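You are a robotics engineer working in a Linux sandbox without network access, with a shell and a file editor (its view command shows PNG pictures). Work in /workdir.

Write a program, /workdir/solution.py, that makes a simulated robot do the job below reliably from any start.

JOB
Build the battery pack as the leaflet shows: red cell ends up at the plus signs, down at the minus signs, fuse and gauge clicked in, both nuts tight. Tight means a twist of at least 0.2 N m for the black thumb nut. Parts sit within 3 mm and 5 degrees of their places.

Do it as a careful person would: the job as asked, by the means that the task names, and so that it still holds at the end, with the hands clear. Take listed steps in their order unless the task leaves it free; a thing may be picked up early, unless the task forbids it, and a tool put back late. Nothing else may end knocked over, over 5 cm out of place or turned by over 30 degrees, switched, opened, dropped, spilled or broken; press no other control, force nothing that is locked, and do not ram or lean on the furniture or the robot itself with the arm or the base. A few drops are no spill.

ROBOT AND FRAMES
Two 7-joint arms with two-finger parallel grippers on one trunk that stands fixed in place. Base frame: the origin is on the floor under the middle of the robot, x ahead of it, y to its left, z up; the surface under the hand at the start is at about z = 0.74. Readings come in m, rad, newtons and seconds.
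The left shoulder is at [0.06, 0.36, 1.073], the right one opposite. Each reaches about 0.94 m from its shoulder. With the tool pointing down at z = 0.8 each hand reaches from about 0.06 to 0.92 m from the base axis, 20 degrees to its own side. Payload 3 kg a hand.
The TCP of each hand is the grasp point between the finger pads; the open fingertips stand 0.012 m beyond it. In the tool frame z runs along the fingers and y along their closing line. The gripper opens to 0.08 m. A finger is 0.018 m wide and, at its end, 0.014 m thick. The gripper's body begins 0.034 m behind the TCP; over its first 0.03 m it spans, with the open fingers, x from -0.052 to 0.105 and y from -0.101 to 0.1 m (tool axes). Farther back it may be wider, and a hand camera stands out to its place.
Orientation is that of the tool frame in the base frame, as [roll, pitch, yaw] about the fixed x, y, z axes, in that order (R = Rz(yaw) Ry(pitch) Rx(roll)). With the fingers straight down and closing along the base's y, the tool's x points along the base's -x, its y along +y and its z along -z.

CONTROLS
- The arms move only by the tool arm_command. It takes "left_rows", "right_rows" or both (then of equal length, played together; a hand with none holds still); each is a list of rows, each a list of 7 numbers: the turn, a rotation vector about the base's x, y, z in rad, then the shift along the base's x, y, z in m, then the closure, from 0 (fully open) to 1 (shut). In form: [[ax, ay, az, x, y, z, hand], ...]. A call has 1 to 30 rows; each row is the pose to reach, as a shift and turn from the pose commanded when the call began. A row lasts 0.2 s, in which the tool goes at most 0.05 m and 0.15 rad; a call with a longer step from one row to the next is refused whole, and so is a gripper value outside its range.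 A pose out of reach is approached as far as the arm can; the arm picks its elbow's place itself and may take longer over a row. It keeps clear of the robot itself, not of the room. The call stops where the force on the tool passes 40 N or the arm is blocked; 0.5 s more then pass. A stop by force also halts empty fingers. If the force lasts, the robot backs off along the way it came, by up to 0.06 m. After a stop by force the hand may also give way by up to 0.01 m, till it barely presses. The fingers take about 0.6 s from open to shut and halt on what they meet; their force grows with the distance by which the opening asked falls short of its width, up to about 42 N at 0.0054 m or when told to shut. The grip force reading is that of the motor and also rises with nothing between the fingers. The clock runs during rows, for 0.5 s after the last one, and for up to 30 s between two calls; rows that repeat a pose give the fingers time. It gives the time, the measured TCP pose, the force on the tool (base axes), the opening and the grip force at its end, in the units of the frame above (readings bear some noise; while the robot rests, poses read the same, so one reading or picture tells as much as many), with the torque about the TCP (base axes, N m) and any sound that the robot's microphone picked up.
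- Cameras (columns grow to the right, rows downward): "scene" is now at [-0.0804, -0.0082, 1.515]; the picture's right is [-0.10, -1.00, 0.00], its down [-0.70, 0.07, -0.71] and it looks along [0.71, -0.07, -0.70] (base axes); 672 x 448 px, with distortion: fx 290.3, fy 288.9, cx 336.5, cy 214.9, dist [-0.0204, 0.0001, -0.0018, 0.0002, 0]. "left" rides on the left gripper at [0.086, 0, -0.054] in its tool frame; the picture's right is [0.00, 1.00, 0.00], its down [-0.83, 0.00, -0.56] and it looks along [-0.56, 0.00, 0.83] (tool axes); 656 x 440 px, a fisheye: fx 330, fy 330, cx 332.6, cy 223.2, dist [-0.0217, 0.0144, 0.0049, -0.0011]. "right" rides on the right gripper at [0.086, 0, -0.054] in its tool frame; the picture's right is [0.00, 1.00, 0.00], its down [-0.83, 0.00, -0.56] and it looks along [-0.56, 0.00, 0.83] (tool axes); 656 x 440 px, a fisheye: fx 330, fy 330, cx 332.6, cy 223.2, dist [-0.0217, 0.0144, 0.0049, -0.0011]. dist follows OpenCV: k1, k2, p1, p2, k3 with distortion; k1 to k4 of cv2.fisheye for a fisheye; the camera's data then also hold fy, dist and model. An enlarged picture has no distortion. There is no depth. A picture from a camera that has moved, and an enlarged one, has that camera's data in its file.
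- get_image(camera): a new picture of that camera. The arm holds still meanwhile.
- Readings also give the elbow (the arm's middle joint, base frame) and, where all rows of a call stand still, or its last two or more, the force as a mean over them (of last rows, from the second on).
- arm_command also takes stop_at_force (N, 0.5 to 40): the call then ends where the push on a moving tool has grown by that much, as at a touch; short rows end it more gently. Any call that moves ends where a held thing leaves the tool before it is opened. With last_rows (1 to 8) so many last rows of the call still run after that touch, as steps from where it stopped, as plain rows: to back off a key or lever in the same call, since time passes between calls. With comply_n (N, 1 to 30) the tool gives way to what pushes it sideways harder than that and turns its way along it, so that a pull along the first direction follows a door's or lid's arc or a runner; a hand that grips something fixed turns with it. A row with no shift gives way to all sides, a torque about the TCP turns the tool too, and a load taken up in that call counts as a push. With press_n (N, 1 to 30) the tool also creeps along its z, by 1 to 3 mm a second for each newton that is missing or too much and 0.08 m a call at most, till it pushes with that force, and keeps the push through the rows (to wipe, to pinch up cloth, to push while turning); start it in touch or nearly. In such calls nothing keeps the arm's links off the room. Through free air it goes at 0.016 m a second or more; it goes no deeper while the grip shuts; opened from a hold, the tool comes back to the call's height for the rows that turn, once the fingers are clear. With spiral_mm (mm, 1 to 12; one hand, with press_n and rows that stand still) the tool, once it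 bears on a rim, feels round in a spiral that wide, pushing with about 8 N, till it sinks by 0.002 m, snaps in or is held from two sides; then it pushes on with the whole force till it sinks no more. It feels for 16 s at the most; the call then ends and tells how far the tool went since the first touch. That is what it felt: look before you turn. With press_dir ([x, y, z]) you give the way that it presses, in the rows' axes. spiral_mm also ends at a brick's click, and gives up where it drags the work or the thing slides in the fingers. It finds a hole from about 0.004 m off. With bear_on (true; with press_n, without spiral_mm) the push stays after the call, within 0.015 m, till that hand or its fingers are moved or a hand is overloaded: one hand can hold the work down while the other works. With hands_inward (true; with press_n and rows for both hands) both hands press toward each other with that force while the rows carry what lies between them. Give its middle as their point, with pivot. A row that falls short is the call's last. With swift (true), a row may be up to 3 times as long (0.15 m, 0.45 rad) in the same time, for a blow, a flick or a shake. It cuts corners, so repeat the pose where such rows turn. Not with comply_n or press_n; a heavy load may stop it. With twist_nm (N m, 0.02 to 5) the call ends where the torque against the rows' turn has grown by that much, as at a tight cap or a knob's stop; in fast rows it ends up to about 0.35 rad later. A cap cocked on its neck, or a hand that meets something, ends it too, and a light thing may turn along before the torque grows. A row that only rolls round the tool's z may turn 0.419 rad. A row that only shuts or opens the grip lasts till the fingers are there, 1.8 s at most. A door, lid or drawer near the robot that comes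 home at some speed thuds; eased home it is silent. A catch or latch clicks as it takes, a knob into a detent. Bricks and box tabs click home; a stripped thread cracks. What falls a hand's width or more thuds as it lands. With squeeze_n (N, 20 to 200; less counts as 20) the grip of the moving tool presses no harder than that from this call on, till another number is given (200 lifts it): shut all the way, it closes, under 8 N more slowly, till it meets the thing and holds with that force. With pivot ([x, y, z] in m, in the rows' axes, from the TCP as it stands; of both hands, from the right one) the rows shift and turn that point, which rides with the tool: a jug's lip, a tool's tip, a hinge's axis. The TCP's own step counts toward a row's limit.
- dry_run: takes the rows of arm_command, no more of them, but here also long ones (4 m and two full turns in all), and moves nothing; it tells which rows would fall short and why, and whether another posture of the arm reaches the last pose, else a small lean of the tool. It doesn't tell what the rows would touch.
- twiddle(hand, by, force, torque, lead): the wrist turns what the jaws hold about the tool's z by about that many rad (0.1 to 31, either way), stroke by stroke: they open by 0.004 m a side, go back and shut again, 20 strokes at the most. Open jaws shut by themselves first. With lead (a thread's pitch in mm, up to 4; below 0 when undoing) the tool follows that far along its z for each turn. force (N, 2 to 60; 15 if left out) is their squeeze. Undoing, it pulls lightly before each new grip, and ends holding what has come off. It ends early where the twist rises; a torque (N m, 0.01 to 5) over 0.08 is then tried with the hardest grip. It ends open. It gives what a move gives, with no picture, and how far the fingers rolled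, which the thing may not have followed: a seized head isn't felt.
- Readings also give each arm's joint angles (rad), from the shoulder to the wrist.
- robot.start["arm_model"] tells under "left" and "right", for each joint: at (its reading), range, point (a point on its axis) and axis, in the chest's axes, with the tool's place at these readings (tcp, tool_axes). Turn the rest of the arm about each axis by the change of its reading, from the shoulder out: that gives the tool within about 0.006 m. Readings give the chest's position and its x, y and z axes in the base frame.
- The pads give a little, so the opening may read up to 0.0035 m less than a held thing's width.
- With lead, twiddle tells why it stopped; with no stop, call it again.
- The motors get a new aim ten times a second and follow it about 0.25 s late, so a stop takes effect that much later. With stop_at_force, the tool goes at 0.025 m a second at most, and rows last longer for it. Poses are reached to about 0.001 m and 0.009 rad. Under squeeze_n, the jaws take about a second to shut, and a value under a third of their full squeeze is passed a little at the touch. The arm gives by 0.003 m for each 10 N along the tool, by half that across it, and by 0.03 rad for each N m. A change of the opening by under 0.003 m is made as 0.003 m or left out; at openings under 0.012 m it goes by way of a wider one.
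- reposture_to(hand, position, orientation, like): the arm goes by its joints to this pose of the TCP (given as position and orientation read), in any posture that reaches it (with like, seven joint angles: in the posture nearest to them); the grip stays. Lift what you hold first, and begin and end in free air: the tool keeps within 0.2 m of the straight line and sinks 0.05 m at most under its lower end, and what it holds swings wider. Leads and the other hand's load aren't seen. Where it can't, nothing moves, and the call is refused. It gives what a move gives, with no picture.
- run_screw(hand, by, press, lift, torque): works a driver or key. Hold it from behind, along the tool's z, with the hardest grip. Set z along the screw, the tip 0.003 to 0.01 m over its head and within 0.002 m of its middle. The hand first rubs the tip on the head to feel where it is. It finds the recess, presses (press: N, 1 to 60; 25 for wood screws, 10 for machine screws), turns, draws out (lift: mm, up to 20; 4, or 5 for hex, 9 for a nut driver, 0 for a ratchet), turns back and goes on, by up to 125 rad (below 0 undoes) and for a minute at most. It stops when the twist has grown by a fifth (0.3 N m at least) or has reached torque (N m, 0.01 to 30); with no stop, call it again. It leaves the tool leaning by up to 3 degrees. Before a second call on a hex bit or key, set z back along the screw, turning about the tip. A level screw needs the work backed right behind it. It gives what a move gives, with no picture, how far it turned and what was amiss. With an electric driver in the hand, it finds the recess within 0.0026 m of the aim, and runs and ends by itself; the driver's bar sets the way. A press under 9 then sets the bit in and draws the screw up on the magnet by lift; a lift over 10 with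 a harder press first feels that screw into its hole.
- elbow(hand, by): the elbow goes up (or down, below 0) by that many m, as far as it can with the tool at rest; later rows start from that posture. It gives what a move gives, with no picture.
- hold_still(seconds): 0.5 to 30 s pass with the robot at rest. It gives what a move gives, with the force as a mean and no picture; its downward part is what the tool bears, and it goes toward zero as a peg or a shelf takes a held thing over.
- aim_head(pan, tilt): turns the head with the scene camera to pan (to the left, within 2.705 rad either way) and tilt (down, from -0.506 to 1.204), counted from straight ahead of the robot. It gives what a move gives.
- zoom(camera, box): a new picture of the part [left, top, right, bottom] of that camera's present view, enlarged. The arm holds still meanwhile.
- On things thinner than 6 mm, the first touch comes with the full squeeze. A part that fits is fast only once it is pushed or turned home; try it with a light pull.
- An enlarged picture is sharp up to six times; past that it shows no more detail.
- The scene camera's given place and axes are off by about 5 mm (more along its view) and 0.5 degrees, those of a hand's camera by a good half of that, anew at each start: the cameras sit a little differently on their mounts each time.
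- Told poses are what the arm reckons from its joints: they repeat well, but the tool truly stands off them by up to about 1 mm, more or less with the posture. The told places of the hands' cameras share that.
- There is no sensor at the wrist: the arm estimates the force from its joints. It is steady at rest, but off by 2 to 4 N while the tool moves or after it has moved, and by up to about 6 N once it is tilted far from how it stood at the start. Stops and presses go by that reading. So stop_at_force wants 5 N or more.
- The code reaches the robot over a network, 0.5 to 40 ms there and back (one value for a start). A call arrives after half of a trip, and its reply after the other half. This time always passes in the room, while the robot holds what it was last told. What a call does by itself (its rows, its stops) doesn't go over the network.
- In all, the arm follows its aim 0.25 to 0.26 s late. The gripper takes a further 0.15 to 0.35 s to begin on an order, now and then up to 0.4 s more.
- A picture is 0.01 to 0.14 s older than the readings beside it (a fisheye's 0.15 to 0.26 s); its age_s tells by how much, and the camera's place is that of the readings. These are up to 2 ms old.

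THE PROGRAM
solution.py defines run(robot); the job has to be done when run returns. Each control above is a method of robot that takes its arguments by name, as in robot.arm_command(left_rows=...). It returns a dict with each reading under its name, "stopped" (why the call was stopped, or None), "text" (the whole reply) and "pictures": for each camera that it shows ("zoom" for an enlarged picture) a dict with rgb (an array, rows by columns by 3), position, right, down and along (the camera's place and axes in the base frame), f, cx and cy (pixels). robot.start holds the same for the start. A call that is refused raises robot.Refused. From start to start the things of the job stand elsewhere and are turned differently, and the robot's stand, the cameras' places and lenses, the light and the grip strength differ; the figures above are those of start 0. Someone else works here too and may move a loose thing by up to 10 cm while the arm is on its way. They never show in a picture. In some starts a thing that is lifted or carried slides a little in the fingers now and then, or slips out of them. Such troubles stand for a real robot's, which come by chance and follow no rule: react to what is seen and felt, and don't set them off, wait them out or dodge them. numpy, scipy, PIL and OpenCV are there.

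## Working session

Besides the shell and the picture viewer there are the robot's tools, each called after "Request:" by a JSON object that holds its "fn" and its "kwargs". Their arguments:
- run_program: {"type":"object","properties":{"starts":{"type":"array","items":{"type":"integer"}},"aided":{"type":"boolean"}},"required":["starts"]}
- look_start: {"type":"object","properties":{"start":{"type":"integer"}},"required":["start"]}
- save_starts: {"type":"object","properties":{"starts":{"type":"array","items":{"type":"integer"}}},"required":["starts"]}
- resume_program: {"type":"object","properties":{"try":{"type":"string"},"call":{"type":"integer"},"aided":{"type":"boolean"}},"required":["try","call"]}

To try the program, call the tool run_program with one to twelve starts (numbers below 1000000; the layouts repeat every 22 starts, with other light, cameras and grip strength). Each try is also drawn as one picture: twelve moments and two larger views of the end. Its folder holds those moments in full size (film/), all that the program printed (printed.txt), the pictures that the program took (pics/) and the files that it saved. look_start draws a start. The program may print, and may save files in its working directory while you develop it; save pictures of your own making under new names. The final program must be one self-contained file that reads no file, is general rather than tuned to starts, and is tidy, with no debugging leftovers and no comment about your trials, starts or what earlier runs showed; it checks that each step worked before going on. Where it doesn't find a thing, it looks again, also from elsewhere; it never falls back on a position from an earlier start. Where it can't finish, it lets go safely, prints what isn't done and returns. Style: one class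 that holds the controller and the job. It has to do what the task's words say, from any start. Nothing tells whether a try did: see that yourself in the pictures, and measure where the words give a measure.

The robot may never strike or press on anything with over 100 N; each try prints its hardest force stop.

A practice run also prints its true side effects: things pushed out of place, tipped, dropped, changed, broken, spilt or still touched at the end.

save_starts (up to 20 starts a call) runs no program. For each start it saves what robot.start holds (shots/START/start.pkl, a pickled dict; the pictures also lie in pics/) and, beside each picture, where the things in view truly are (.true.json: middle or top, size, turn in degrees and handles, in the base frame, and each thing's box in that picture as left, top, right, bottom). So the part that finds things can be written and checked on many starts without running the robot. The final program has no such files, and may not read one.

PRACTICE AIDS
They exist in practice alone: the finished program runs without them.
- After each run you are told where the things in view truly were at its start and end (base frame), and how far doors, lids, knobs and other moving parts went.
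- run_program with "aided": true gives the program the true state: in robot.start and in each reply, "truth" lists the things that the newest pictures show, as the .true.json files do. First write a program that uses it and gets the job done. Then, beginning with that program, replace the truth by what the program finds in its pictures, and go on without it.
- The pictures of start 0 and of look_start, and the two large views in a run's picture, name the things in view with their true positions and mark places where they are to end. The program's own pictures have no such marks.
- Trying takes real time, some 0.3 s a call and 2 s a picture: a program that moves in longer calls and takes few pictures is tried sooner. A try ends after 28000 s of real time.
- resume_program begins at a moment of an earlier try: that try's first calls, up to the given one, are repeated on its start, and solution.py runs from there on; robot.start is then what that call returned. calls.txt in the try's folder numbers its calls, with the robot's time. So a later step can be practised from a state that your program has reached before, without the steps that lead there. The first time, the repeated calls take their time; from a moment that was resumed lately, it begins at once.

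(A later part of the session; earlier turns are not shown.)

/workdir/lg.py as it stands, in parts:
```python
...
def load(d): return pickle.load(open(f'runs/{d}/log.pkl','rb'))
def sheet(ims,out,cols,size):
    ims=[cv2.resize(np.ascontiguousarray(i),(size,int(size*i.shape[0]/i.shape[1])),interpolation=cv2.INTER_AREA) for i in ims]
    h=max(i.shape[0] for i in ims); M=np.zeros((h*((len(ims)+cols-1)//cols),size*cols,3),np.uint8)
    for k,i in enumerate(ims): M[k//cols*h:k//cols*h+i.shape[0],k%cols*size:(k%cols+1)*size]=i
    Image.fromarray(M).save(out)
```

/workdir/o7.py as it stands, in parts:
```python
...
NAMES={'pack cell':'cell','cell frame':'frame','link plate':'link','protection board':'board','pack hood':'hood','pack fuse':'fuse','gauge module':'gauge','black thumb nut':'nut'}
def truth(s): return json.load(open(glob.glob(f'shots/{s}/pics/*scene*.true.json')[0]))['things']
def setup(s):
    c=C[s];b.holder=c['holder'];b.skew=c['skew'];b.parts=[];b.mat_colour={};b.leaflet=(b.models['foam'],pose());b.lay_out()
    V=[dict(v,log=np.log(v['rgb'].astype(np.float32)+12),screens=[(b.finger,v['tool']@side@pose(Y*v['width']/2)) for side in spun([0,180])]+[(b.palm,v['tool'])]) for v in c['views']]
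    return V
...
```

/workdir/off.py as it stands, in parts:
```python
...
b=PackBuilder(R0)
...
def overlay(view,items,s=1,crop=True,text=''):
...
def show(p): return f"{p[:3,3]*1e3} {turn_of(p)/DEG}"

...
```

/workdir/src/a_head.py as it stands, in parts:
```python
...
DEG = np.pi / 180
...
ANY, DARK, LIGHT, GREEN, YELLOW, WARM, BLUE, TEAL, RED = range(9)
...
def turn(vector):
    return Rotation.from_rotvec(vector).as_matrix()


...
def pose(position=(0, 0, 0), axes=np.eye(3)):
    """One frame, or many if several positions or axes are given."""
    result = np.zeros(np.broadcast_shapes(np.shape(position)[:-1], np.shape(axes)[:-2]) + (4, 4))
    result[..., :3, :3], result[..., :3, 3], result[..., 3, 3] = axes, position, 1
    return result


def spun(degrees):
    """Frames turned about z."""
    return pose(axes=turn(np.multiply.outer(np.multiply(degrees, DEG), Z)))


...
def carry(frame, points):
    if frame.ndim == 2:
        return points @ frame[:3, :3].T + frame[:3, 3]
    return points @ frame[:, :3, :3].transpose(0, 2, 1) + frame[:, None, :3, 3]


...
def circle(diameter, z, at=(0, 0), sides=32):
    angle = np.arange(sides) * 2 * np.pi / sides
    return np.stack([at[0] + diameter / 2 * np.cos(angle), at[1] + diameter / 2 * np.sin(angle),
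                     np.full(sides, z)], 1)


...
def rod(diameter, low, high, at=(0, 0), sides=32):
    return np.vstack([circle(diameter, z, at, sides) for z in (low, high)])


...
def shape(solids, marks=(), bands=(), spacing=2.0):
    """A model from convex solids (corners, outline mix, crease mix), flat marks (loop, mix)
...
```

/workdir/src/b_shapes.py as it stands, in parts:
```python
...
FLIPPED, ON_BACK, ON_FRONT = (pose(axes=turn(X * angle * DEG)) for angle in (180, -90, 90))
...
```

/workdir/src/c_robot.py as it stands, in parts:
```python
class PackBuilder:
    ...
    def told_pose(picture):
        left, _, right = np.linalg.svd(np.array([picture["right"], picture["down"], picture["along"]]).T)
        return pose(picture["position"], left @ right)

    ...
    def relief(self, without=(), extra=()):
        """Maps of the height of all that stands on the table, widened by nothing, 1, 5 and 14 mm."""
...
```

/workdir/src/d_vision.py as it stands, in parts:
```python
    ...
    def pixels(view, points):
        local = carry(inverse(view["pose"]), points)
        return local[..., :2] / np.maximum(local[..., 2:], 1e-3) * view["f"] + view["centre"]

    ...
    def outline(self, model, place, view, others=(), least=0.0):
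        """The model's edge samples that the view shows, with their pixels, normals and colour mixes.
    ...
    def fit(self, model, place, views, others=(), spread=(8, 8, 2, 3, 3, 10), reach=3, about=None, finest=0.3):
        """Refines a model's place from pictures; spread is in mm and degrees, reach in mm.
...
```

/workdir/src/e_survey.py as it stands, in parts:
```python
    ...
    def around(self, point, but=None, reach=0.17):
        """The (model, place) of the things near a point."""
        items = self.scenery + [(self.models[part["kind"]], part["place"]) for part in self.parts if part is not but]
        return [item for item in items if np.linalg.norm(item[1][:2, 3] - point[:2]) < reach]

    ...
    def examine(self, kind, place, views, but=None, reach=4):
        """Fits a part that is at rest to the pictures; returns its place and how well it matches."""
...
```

```bash
cd /workdir; echo ------; cat build.py dev_tail.py t1.py off.py o7.py o8.py lg.py
```

```text
------
import sys,glob
s=''.join(open(f).read() for f in sorted(glob.glob('/workdir/src/[a-y]_*.py')))
if len(sys.argv)>1: s+=open('/workdir/dev_tail.py').read()+open('/workdir/'+sys.argv[1]).read()+''.join('\n'+a for a in sys.argv[2:])+'\n'
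else: s+=open('/workdir/src/z_run.py').read()
open('/workdir/solution.py','w').write(s)


import pickle, os, time, sys, traceback
np.set_printoptions(precision=2, suppress=True, linewidth=170)
class Dev(PackBuilder):
    count = 0
    def __init__(self, robot):
        self.out = open('log.txt', 'w'); self.fits = []; self.views = []
        super().__init__(robot)
    def say(self, *a, loud=False):
        t = ' '.join(str(x) for x in a)
        self.out.write(f"[{self.count} {self.now['time']:.0f}s] {t}\n"); self.out.flush()
        if loud: print(t)
    def call(self, control, **arguments):
        reply = super().call(control, **arguments)
        self.count += 1
        if reply.get('stopped'): self.say('  stopped:', reply['stopped'][:200])
        return reply
    def view_of(self, hand, picture):
        v = super().view_of(hand, picture); v['number'] = self.count; v['age'] = picture.get('age_s', 0); v['width'] = self.opening(hand)
        self.views.append({k: x for k, x in v.items() if k not in ('log', 'screens')})
        return v
    def dump(self):
        keep = {k: v for k, v in self.__dict__.items() if k in ('holder', 'skew', 'mount', 'parts', 'views', 'fits', 'held')}
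        pickle.dump(keep, open('dump.pkl', 'wb'))
def run(robot):
    b=Dev(robot);t0=time.time()
    try:
        b.find_holder(); b.say('holder',b.holder[:3,3]*1e3,turn_of(b.holder)/DEG)
        for hand,xs in (('right',(120,380)),('left',(-100,-310))):
            b.calibrate(hand); b.say(hand,b.holder[:3,3]*1e3,turn_of(b.holder)/DEG)
            for x,y in ((xs[0],80),(xs[1],80),(xs[1],-95),(xs[0],-95)):
                v=b.look_from(hand,b.spot(x,y,10)[:3,3],0.18,0.32,(0.3,0,-1)); b.views[-1]['tag']='survey'
    except Exception: traceback.print_exc()
    b.dump(); b.say('real',time.time()-t0)
import pickle,json,glob,time,sys
from PIL import Image
from lg import sheet
exec(''.join(open(f).read() for f in sorted(glob.glob('/workdir/src/[a-y]_*.py'))))
np.set_printoptions(precision=2,suppress=True,linewidth=170)
class R0: start=pickle.load(open('/workdir/shots/0/start.pkl','rb'))
b=PackBuilder(R0)
def loadrun(d):
    d=glob.glob('/workdir/runs/*'+d)[0] if not d.startswith('/') else d
    D=pickle.load(open(d+'/dump.pkl','rb'));D['dir']=d
    D['pics']=[(f[:-4]+'png',json.load(open(f))) for f in sorted(glob.glob(d+'/pics/*_zoom.json'))]
    return D
def getview(D,v):
    if isinstance(v,int): v=[w for w in D['views'] if w['number']==v][0]
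    f=min(D['pics'],key=lambda p:np.linalg.norm(p[1]['position']-v['told'][:3,3])*1e3+abs(p[1]['f']-v['f'])+abs(p[1]['cx']-v['centre'][0])+abs(p[1]['cy']-v['centre'][1])+100*abs(p[1].get('age_s',0)-v.get('age',0)))[0]
    rgb=np.array(Image.open(f).convert('RGB'))
    fingers=[(b.finger,v['tool']@side@pose(Y*v['width']/2)) for side in spun([0,180])]
    return dict(v,rgb=rgb,log=np.log(rgb.astype(np.float32)+12),screens=fingers+[(b.palm,v['tool'])])
def overlay(view,items,s=1,crop=True,text=''):
    im=cv2.resize((255*(view['rgb']/255.)**.75).astype(np.uint8),None,fx=s,fy=s,interpolation=cv2.INTER_CUBIC);U=[]
    for m,p,*o in items:
        l=b.outline(b.models[m] if isinstance(m,str) else m,p,view,*o)
        if len(l['point'])==0: continue
        b.seek_edges(view,l,2.5);U.append(l['pixel'])
        for u,f in zip(l['pixel'],l['found']):
            cv2.circle(im,tuple(np.round(((u+.5)*s-.5)*16).astype(int)),14,(0,255,0) if abs(f).min()<1.2 else (255,0,255),-1,cv2.LINE_AA,4)
    if crop and U:
        U=np.vstack(U)*s;c=(U.min(0)+U.max(0))/2;h=(U.max(0)-U.min(0)).max()/2+25
        im=cv2.getRectSubPix(im,(int(2*h),int(2*h)),tuple(map(float,c)))
    if text: cv2.putText(im,text,(4,int(im.shape[0]*.06)),0,im.shape[0]/600,(255,255,0),1+im.shape[0]//500)
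    return im
def show(p): return f"{p[:3,3]*1e3} {turn_of(p)/DEG}"

def recal(D):
    """redo the calibration offline; returns the survey views"""
    b.holder=D['holder'];b.skew={h:pose() for h in b.SIDES};b.leaflet=(b.models['foam'],pose());out=[]
    for hand in('right','left'):
        it=iter([v for v in D['views'][1:] if v['hand']==hand and 'tag' not in v][:4])
        def lf(*a):
            v=getview(D,next(it));v['pose']=v['told'];return v
        b.look_from=lf;b.calibrate(hand);out.append(f"{hand} {show(b.holder)} skew {show(b.skew[hand])}")
    V=[getview(D,v) for v in D['views'] if 'tag' in v]
    for v in V: v['pose']=v['told']@b.skew[v['hand']]
    return V,out
exec(open('off.py').read())
C=pickle.load(open('surveys.pkl','rb'))
NAMES={'pack cell':'cell','cell frame':'frame','link plate':'link','protection board':'board','pack hood':'hood','pack fuse':'fuse','gauge module':'gauge','black thumb nut':'nut'}
def truth(s): return json.load(open(glob.glob(f'shots/{s}/pics/*scene*.true.json')[0]))['things']
def setup(s):
    c=C[s];b.holder=c['holder'];b.skew=c['skew'];b.parts=[];b.mat_colour={};b.leaflet=(b.models['foam'],pose());b.lay_out()
    V=[dict(v,log=np.log(v['rgb'].astype(np.float32)+12),screens=[(b.finger,v['tool']@side@pose(Y*v['width']/2)) for side in spun([0,180])]+[(b.palm,v['tool'])]) for v in c['views']]
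    return V
def report(s):
    T=truth(s);out=[]
    for p in b.parts:
        c=carry(p['place'],b.kinds[p['kind']]['middle']);t=min((t for t in T if NAMES[t['name']]==p['kind']),key=lambda t:np.linalg.norm(t['centre']-c))
        e=np.linalg.norm(t['centre']-c)*1e3;yaw=np.arctan2(p['place'][1,0],p['place'][0,0])/DEG;n=b.kinds[p['kind']]['turns'];ey=(yaw-t['yaw']+180/n)%(360/n)-180/n
        bad=(e>4 or (n<10 and abs(ey)>4) or (p['kind']=='cell' and (p['place'][2,2]<0)!=(t['tilt']>90))) and not(p['kind']=='nut' and e>20)
        out.append(f"{p['kind'][:2]}{p['match']:.2f}"+(f"!!({e:.0f},{ey:.0f})" if bad else ''))
    print(s,' '.join(out),'MISSING',b.missing())
if __name__=='__main__':
  W={}
  for s in map(int,sys.argv[1:]):
    V=setup(s);t=time.time();b.find_leaflet([V[0],V[4]]);t1=time.time();notes={}
    b.note_guesses=lambda k,f:notes.update({k:round(time.time()-t1)})
    b.scan(V);report(s);print('   leaflet',(inverse(b.holder)@b.leaflet[1])[:3,3]*1e3,*notes.values())
    pickle.dump(dict(holder=b.holder,parts=b.parts,leaflet=b.leaflet[1]),open(f'v/world{s}.pkl','wb'))
__name__='x';exec(open('o7.py').read())
def truepose(t):
    k=NAMES[t['name']];R=turn(Z*t['yaw']*DEG)
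    if k in('fuse','gauge'): R=R@ON_FRONT[:3,:3]
    if k=='cell' and t['tilt']>90: R=R@FLIPPED[:3,:3]
    return k,pose(t['centre']-R@b.kinds[k]['middle'],R)
S={};ims=[]
for s in range(11):
    V=setup(s);b.parts=[dict(kind=k,place=p) for k,p in map(truepose,truth(s))]
    for part in b.parts:
        k=part['kind'];m=b.models[k];o=b.around(part['place'][:3,3],part);best=0
        for v in V:
            if len(b.outline(m,part['place'],v,o)['point'])<0.6*len(b.outline(m,part['place'],dict(v,screens=[]))['point'])+20: continue
            u=b.pixels(v,carry(part['place'],m['extent']))
            if u.min()<0 or u.max()>655: continue
            p,sh=b.fit(m,part['place'],[v],o,(6,6,3,5,5,8),6 if k=='board' else 3)
            b.tinted(v,k);f=b.footprint(v,[(m,p)])*(1-b.footprint(v,o+v['screens']))
            if f.sum()<100: continue
            d=((v['log']-b.mat_colour[v['hand']])@MIXES[b.kinds[k]['colour'][0]])[f>0]
            S.setdefault(k,[]).append([sh,*np.percentile(d,[25,50,75])])
            if sh<.55: ims.append(overlay(v,[(k,p,o)],2,text=f'{s} {k} {sh:.2f}'))
    v=V[1];d=(v['log']-b.mat_colour[v['hand']]);print(s,'table',np.median(d[:,:150],(0,1))@MIXES.T,'mat',np.exp(b.mat_colour['right'])-12)
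for k,a in S.items(): print(k,len(a),'min',np.min(a,0),'med',np.median(a,0),'max',np.max(a,0))
if ims: sheet(ims[:24],'v/a.png',6,260)
import pickle,glob,numpy as np,cv2
from PIL import Image
def load(d): return pickle.load(open(f'runs/{d}/log.pkl','rb'))
def sheet(ims,out,cols,size):
    ims=[cv2.resize(np.ascontiguousarray(i),(size,int(size*i.shape[0]/i.shape[1])),interpolation=cv2.INTER_AREA) for i in ims]
    h=max(i.shape[0] for i in ims); M=np.zeros((h*((len(ims)+cols-1)//cols),size*cols,3),np.uint8)
    for k,i in enumerate(ims): M[k//cols*h:k//cols*h+i.shape[0],k%cols*size:(k%cols+1)*size]=i
    Image.fromarray(M).save(out)
```

View /workdir/start0/pics/000_scene.png

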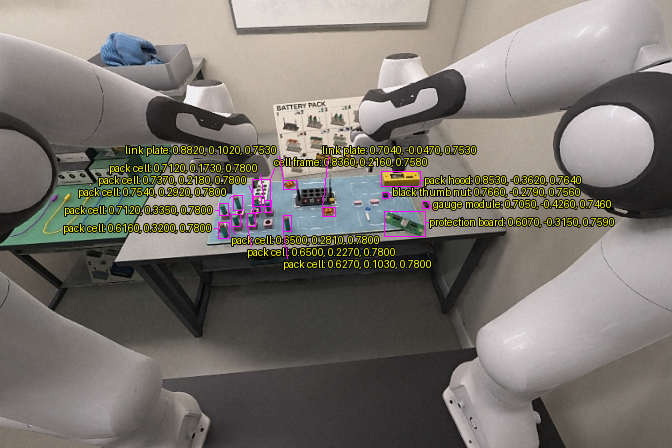

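```bash
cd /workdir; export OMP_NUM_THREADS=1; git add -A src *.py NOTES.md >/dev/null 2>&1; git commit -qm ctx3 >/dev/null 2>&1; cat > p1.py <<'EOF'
__name__='x';exec(open('o7.py').read())
V=setup(0)
sheet([v['rgb'] for v in V],'v/a.png',4,480)
def truepose(t):
    k=NAMES[t['name']];R=turn(Z*t['yaw']*DEG)
    if k in('fuse','gauge'): R=R@ON_FRONT[:3,:3]
    if k=='cell' and t['tilt']>90: R=R@FLIPPED[:3,:3]
    return k,pose(t['centre']-R@b.kinds[k]['middle'],R)
ims=[]
for s in range(11):
    V=setup(s);b.parts=[dict(kind=k,place=p) for k,p in map(truepose,truth(s))]
    h=b.relief()[0];im=np.clip((h-0.735)/0.08,0,1)**.5*255
    im=cv2.cvtColor(im[250:820,400:1500][::-1,::-1].astype(np.uint8).copy(),cv2.COLOR_GRAY2RGB)
    for y in(.36,-.36):
        c=(int(1499-(y+.95)*1000),int(819-(0.06-.2)*1000))
        cv2.circle(im,c,800,(255,0,0),2);cv2.circle(im,c,880,(255,160,0),2)
    for p in b.parts:
        if p['kind'] in('fuse','gauge','nut','link'):
            q=p['place'][:3,3];cv2.putText(im,p['kind'][0],(int(1499-(q[1]+.95)*1000)+10,int(819-(q[0]-.2)*1000)),0,1,(255,255,0),2)
    cv2.putText(im,str(s),(10,40),0,1.5,(255,255,0),3);ims.append(im)
sheet(ims,'v/b.png',3,640)
EOF
python p1.py
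```

```text
(no output)
```

View /workdir/v/a.png

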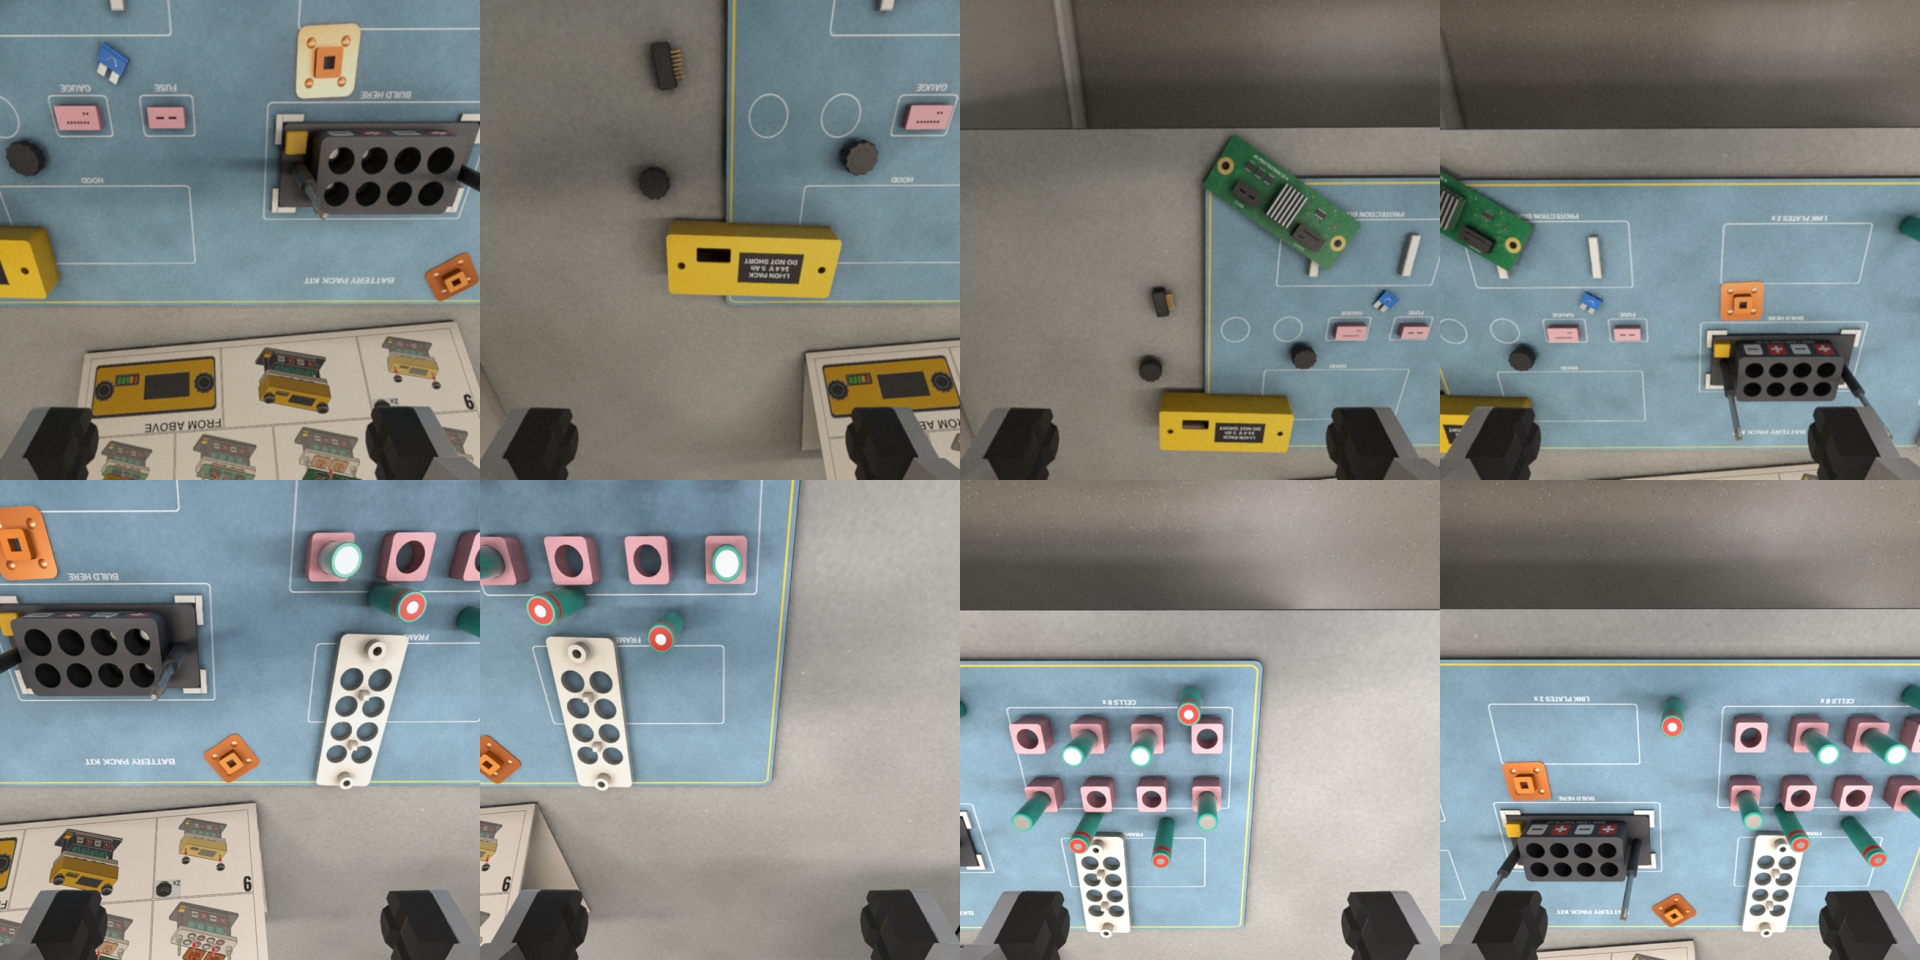

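View /workdir/v/b.png

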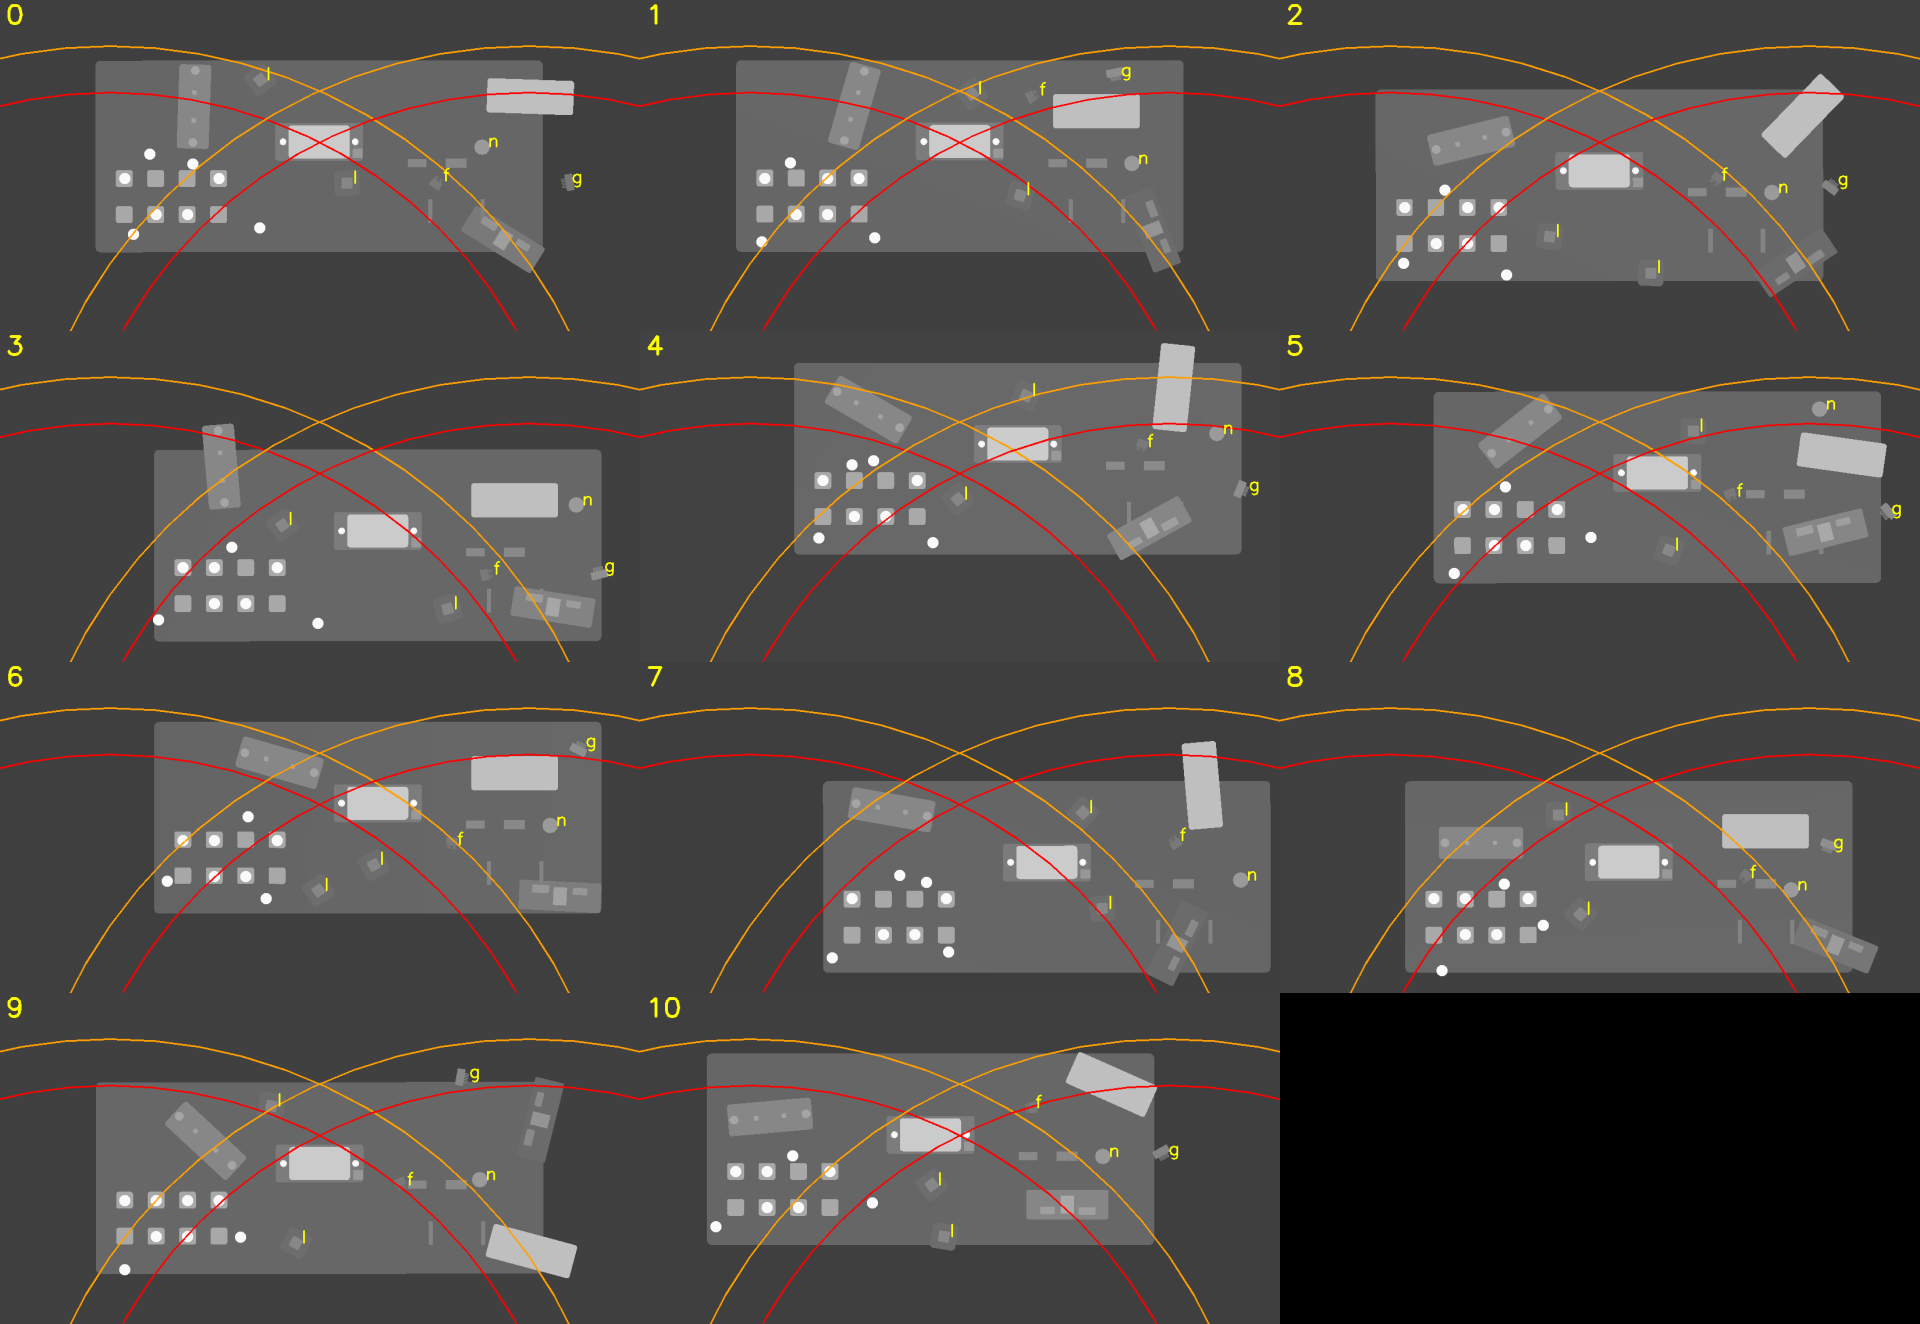

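```bash
cd /workdir; export OMP_NUM_THREADS=1; cat >> o7.py <<'EOF'
def truepose(t):
    k=NAMES[t['name']];R=turn(Z*t['yaw']*DEG)
    if k in('fuse','gauge'): R=R@ON_FRONT[:3,:3]
    if k=='cell' and t['tilt']>90: R=R@FLIPPED[:3,:3]
    return k,pose(t['centre']-R@b.kinds[k]['middle'],R)
EOF
cat > p2.py <<'EOF'
__name__='x';exec(open('o7.py').read())
ims=[]
for s in (0,2,5):
    V=setup(s);b.parts=[dict(kind=k,place=p) for k,p in map(truepose,truth(s))]
    n=0
    for part in b.parts:
        k=part['kind'];m=b.models[k];o=b.around(part['place'][:3,3],part)
        if k not in('nut','cell'): continue
        c=0
        for v in V:
            u=b.pixels(v,carry(part['place'],m['extent']))
            if u.min()<0 or u.max()>655: continue
            if b.outline(m,part['place'],v,o)['seen']<.5: continue
            p,sh=b.examine(k,part['place'],[v],part,3)
            if k=='nut' or (c==0 and n<5): ims.append(overlay(v,[(k,p,o)],4,text=f'{s} {k} {sh:.2f}'));c+=1;n+=k=='cell'
sheet(ims[:24],'v/a.png',6,300)
EOF
python p2.py
```

```text
(no output)
```

View /workdir/v/a.png

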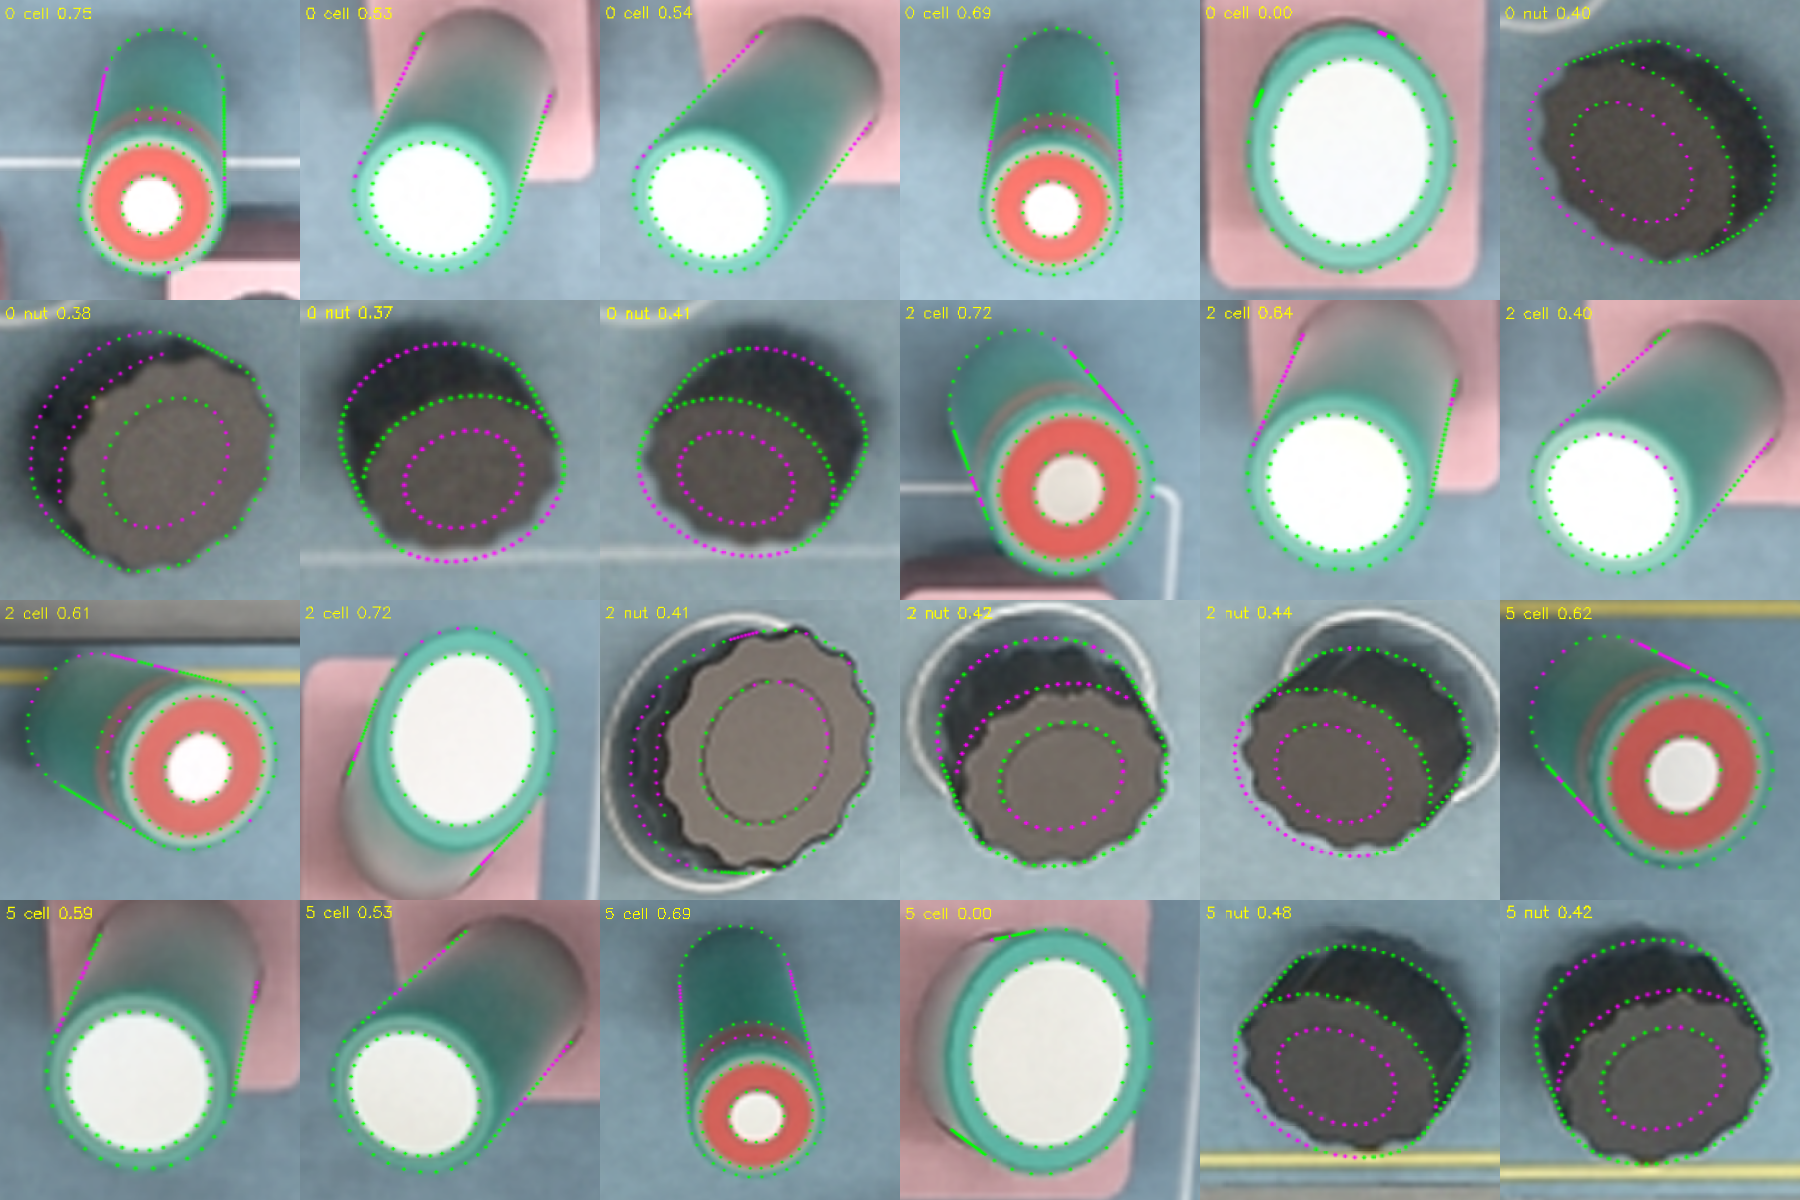

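```bash
cd /workdir; export OMP_NUM_THREADS=1; cat > p3.py <<'EOF'
from lg import *
L=load('003_start0')
print(type(L),len(L)); 
e=L[0] if isinstance(L,list) else L
print(e.keys() if hasattr(e,'keys') else e)
for i,e in enumerate(L): print(i,e.get('tag',e.get('name')),end=' | ')
EOF
python p3.py | cut -c1-1500; ls runs/003_start0/pics | head -40
```

```text
<class 'list'> 37
dict_keys(['position', 'right', 'down', 'along', 'f', 'cx', 'cy', 'fy', 'dist', 'model', 'age_s', 'rgb', 'tag', 'hand', 'pose'])
0  | 1 holder | 2 holes | 3 holder | 4 holes | 5 holder | 6 holes | 7 holder | 8 holes | 9 holder | 10 holes | 11 holder | 12 holes | 13 board | 14 board | 15 board | 16 fuse | 17 fuse | 18 fuse | 19 gauge | 20 gauge | 21 gauge | 22 nut | 23 nut | 24 nut | 25 hood | 26 hood | 27 hood | 28 link | 29 link | 30 link | 31 frame | 32 frame | 33 frame | 34 cell | 35 cell | 36 cell | 
000_left.json
000_left.png
000_right.json
000_right.png
000_scene.json
000_scene.png
003_right.json
003_right.png
004_zoom.json
004_zoom.png
005_zoom.json
005_zoom.png
008_zoom.json
008_zoom.png
009_zoom.json
009_zoom.png
011_zoom.json
011_zoom.png
012_zoom.json
012_zoom.png
014_zoom.json
014_zoom.png
015_zoom.json
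015_zoom.png
018_zoom.json
018_zoom.png
019_zoom.json
019_zoom.png
021_zoom.json
021_zoom.png
022_zoom.json
022_zoom.png
025_zoom.json
025_zoom.png
027_zoom.json
027_zoom.png
030_zoom.json
030_zoom.png
032_zoom.json
032_zoom.png
```

```bash
cd /workdir; python - <<'EOF'
from lg import *
L=load('003_start0')
sheet([(255*(L[i]['rgb']/255.)**.6).astype(np.uint8) for i in (22,23,24,19,20,21,16,2,13,34)],'v/a.png',5,380)
EOF
```

```text
(no output)
```

View /workdir/v/a.png

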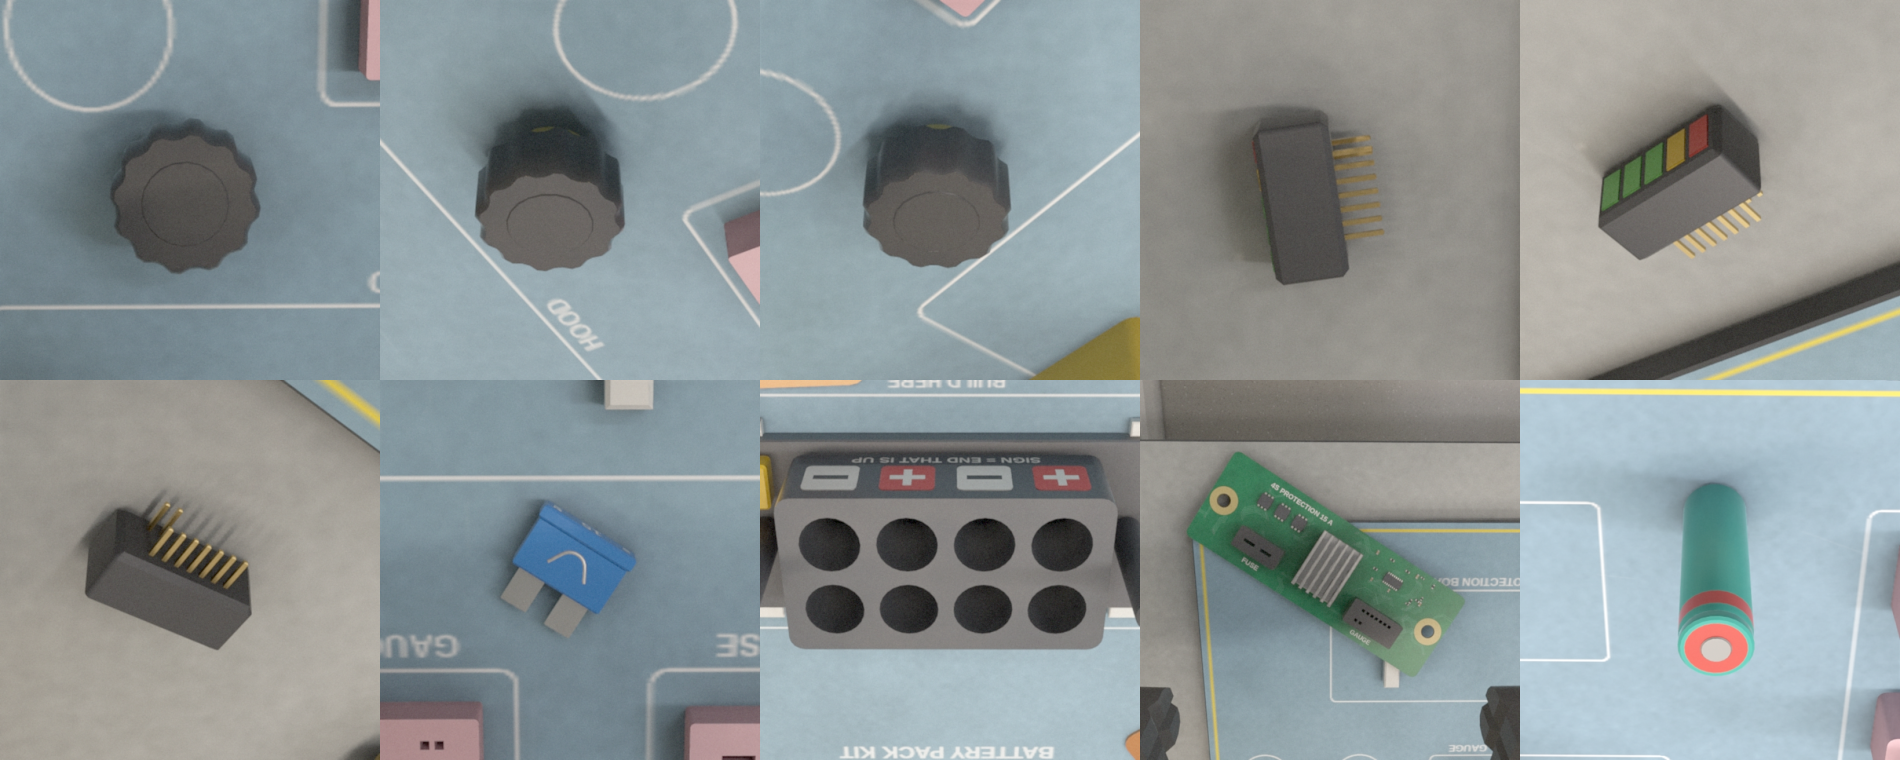

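```bash
cd /workdir; export OMP_NUM_THREADS=1; cat > p3.py <<'EOF'
exec(open('off.py').read())
from lg import load
L=load('003_start0')
def mk(e): return dict(pose=b.told_pose(e),f=e['f'],centre=np.array([e['cx'],e['cy']]),screens=[],rgb=e['rgb'],log=np.log(e['rgb'].astype(np.float32)+12))
V=[mk(L[i]) for i in (22,23,24)]
def lobes(d,a,z,n=72):
    c=circle(1,0,sides=n);ang=np.arange(n)*2*np.pi/n
    return c*(d+2*a*np.cos(12*ang))[:,None]+[0,0,z]
def nut(d=24.3,a=.6,lo=4,hi=16.5,D=24.8):
    return shape([(rod(D,lo,hi-.05,sides=24),None,None),(rod(16,0,lo),None,None)],[(lobes(d,a,hi),ANY)],spacing=1.2)
v=V[0]
best=None
for yaw in range(0,30,6):
    p,s=b.fit(nut(),pose((.766,-.279,.748),spun(yaw)[:3,:3]),[v],(),(6,6,.01,.01,.01,8),6)
    if not best or s>best[1]: best=p,s
p=best[0];print(show(p),best[1])
ims=[]
for d in(23.5,24,24.4,24.8):
  for a in(.5,.7,.9):
    print(d,a,round(b.fit(nut(d,a),p,[v],(),(6,6,.01,.01,.01,8),1)[1],2),end=' | ')
for v in V:
    q,s=b.fit(nut(),p,[v],(),(6,6,.01,.01,.01,.01),3);print(show(q),s)
    m=shape([(rod(25.4,4,16.5,sides=24),DARK,None),(rod(16,0,4),DARK,None)],[(lobes(24.3,.6,16.5),ANY)],spacing=1.2)
    ims.append(overlay(v,[(m,q)],2))
sheet(ims,'v/a.png',3,500)
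print([t for t in json.load(open(glob.glob('shots/0/pics/*scene*.true.json')[0]))['things'] if 'nut' in t['name']])
EOF
python p3.py
```

```text
[ 766.15 -279.9   748.  ] [ 0.   0.  23.2] 0.3285024773467676
23.5 0.5 0.47 | 23.5 0.7 0.35 | 23.5 0.9 0.31 | 24 0.5 0.4 | 24 0.7 0.34 | 24 0.9 0.31 | 24.4 0.5 0.3 | 24.4 0.7 0.24 | 24.4 0.9 0.21 | 24.8 0.5 0.26 | 24.8 0.7 0.47 | 24.8 0.9 0.29 | [ 766.11 -279.85  748.  ] [ 0.   0.  23.2] 0.31118766246537843
[ 768.92 -281.59  748.  ] [-0.   0.  23.2] 0.23645614107482424
[ 764.08 -279.6   748.  ] [ 0.   0.  23.2] 0.22546776608485847
[{'name': 'black thumb nut', 'centre': [0.766, -0.279, 0.756], 'size': [0.026, 0.026, 0.017], 'yaw': 34.0, 'tilt': 0, 'foot_top_z': [0.748, 0.765], 'box': [382, 192, 388, 198]}]
```

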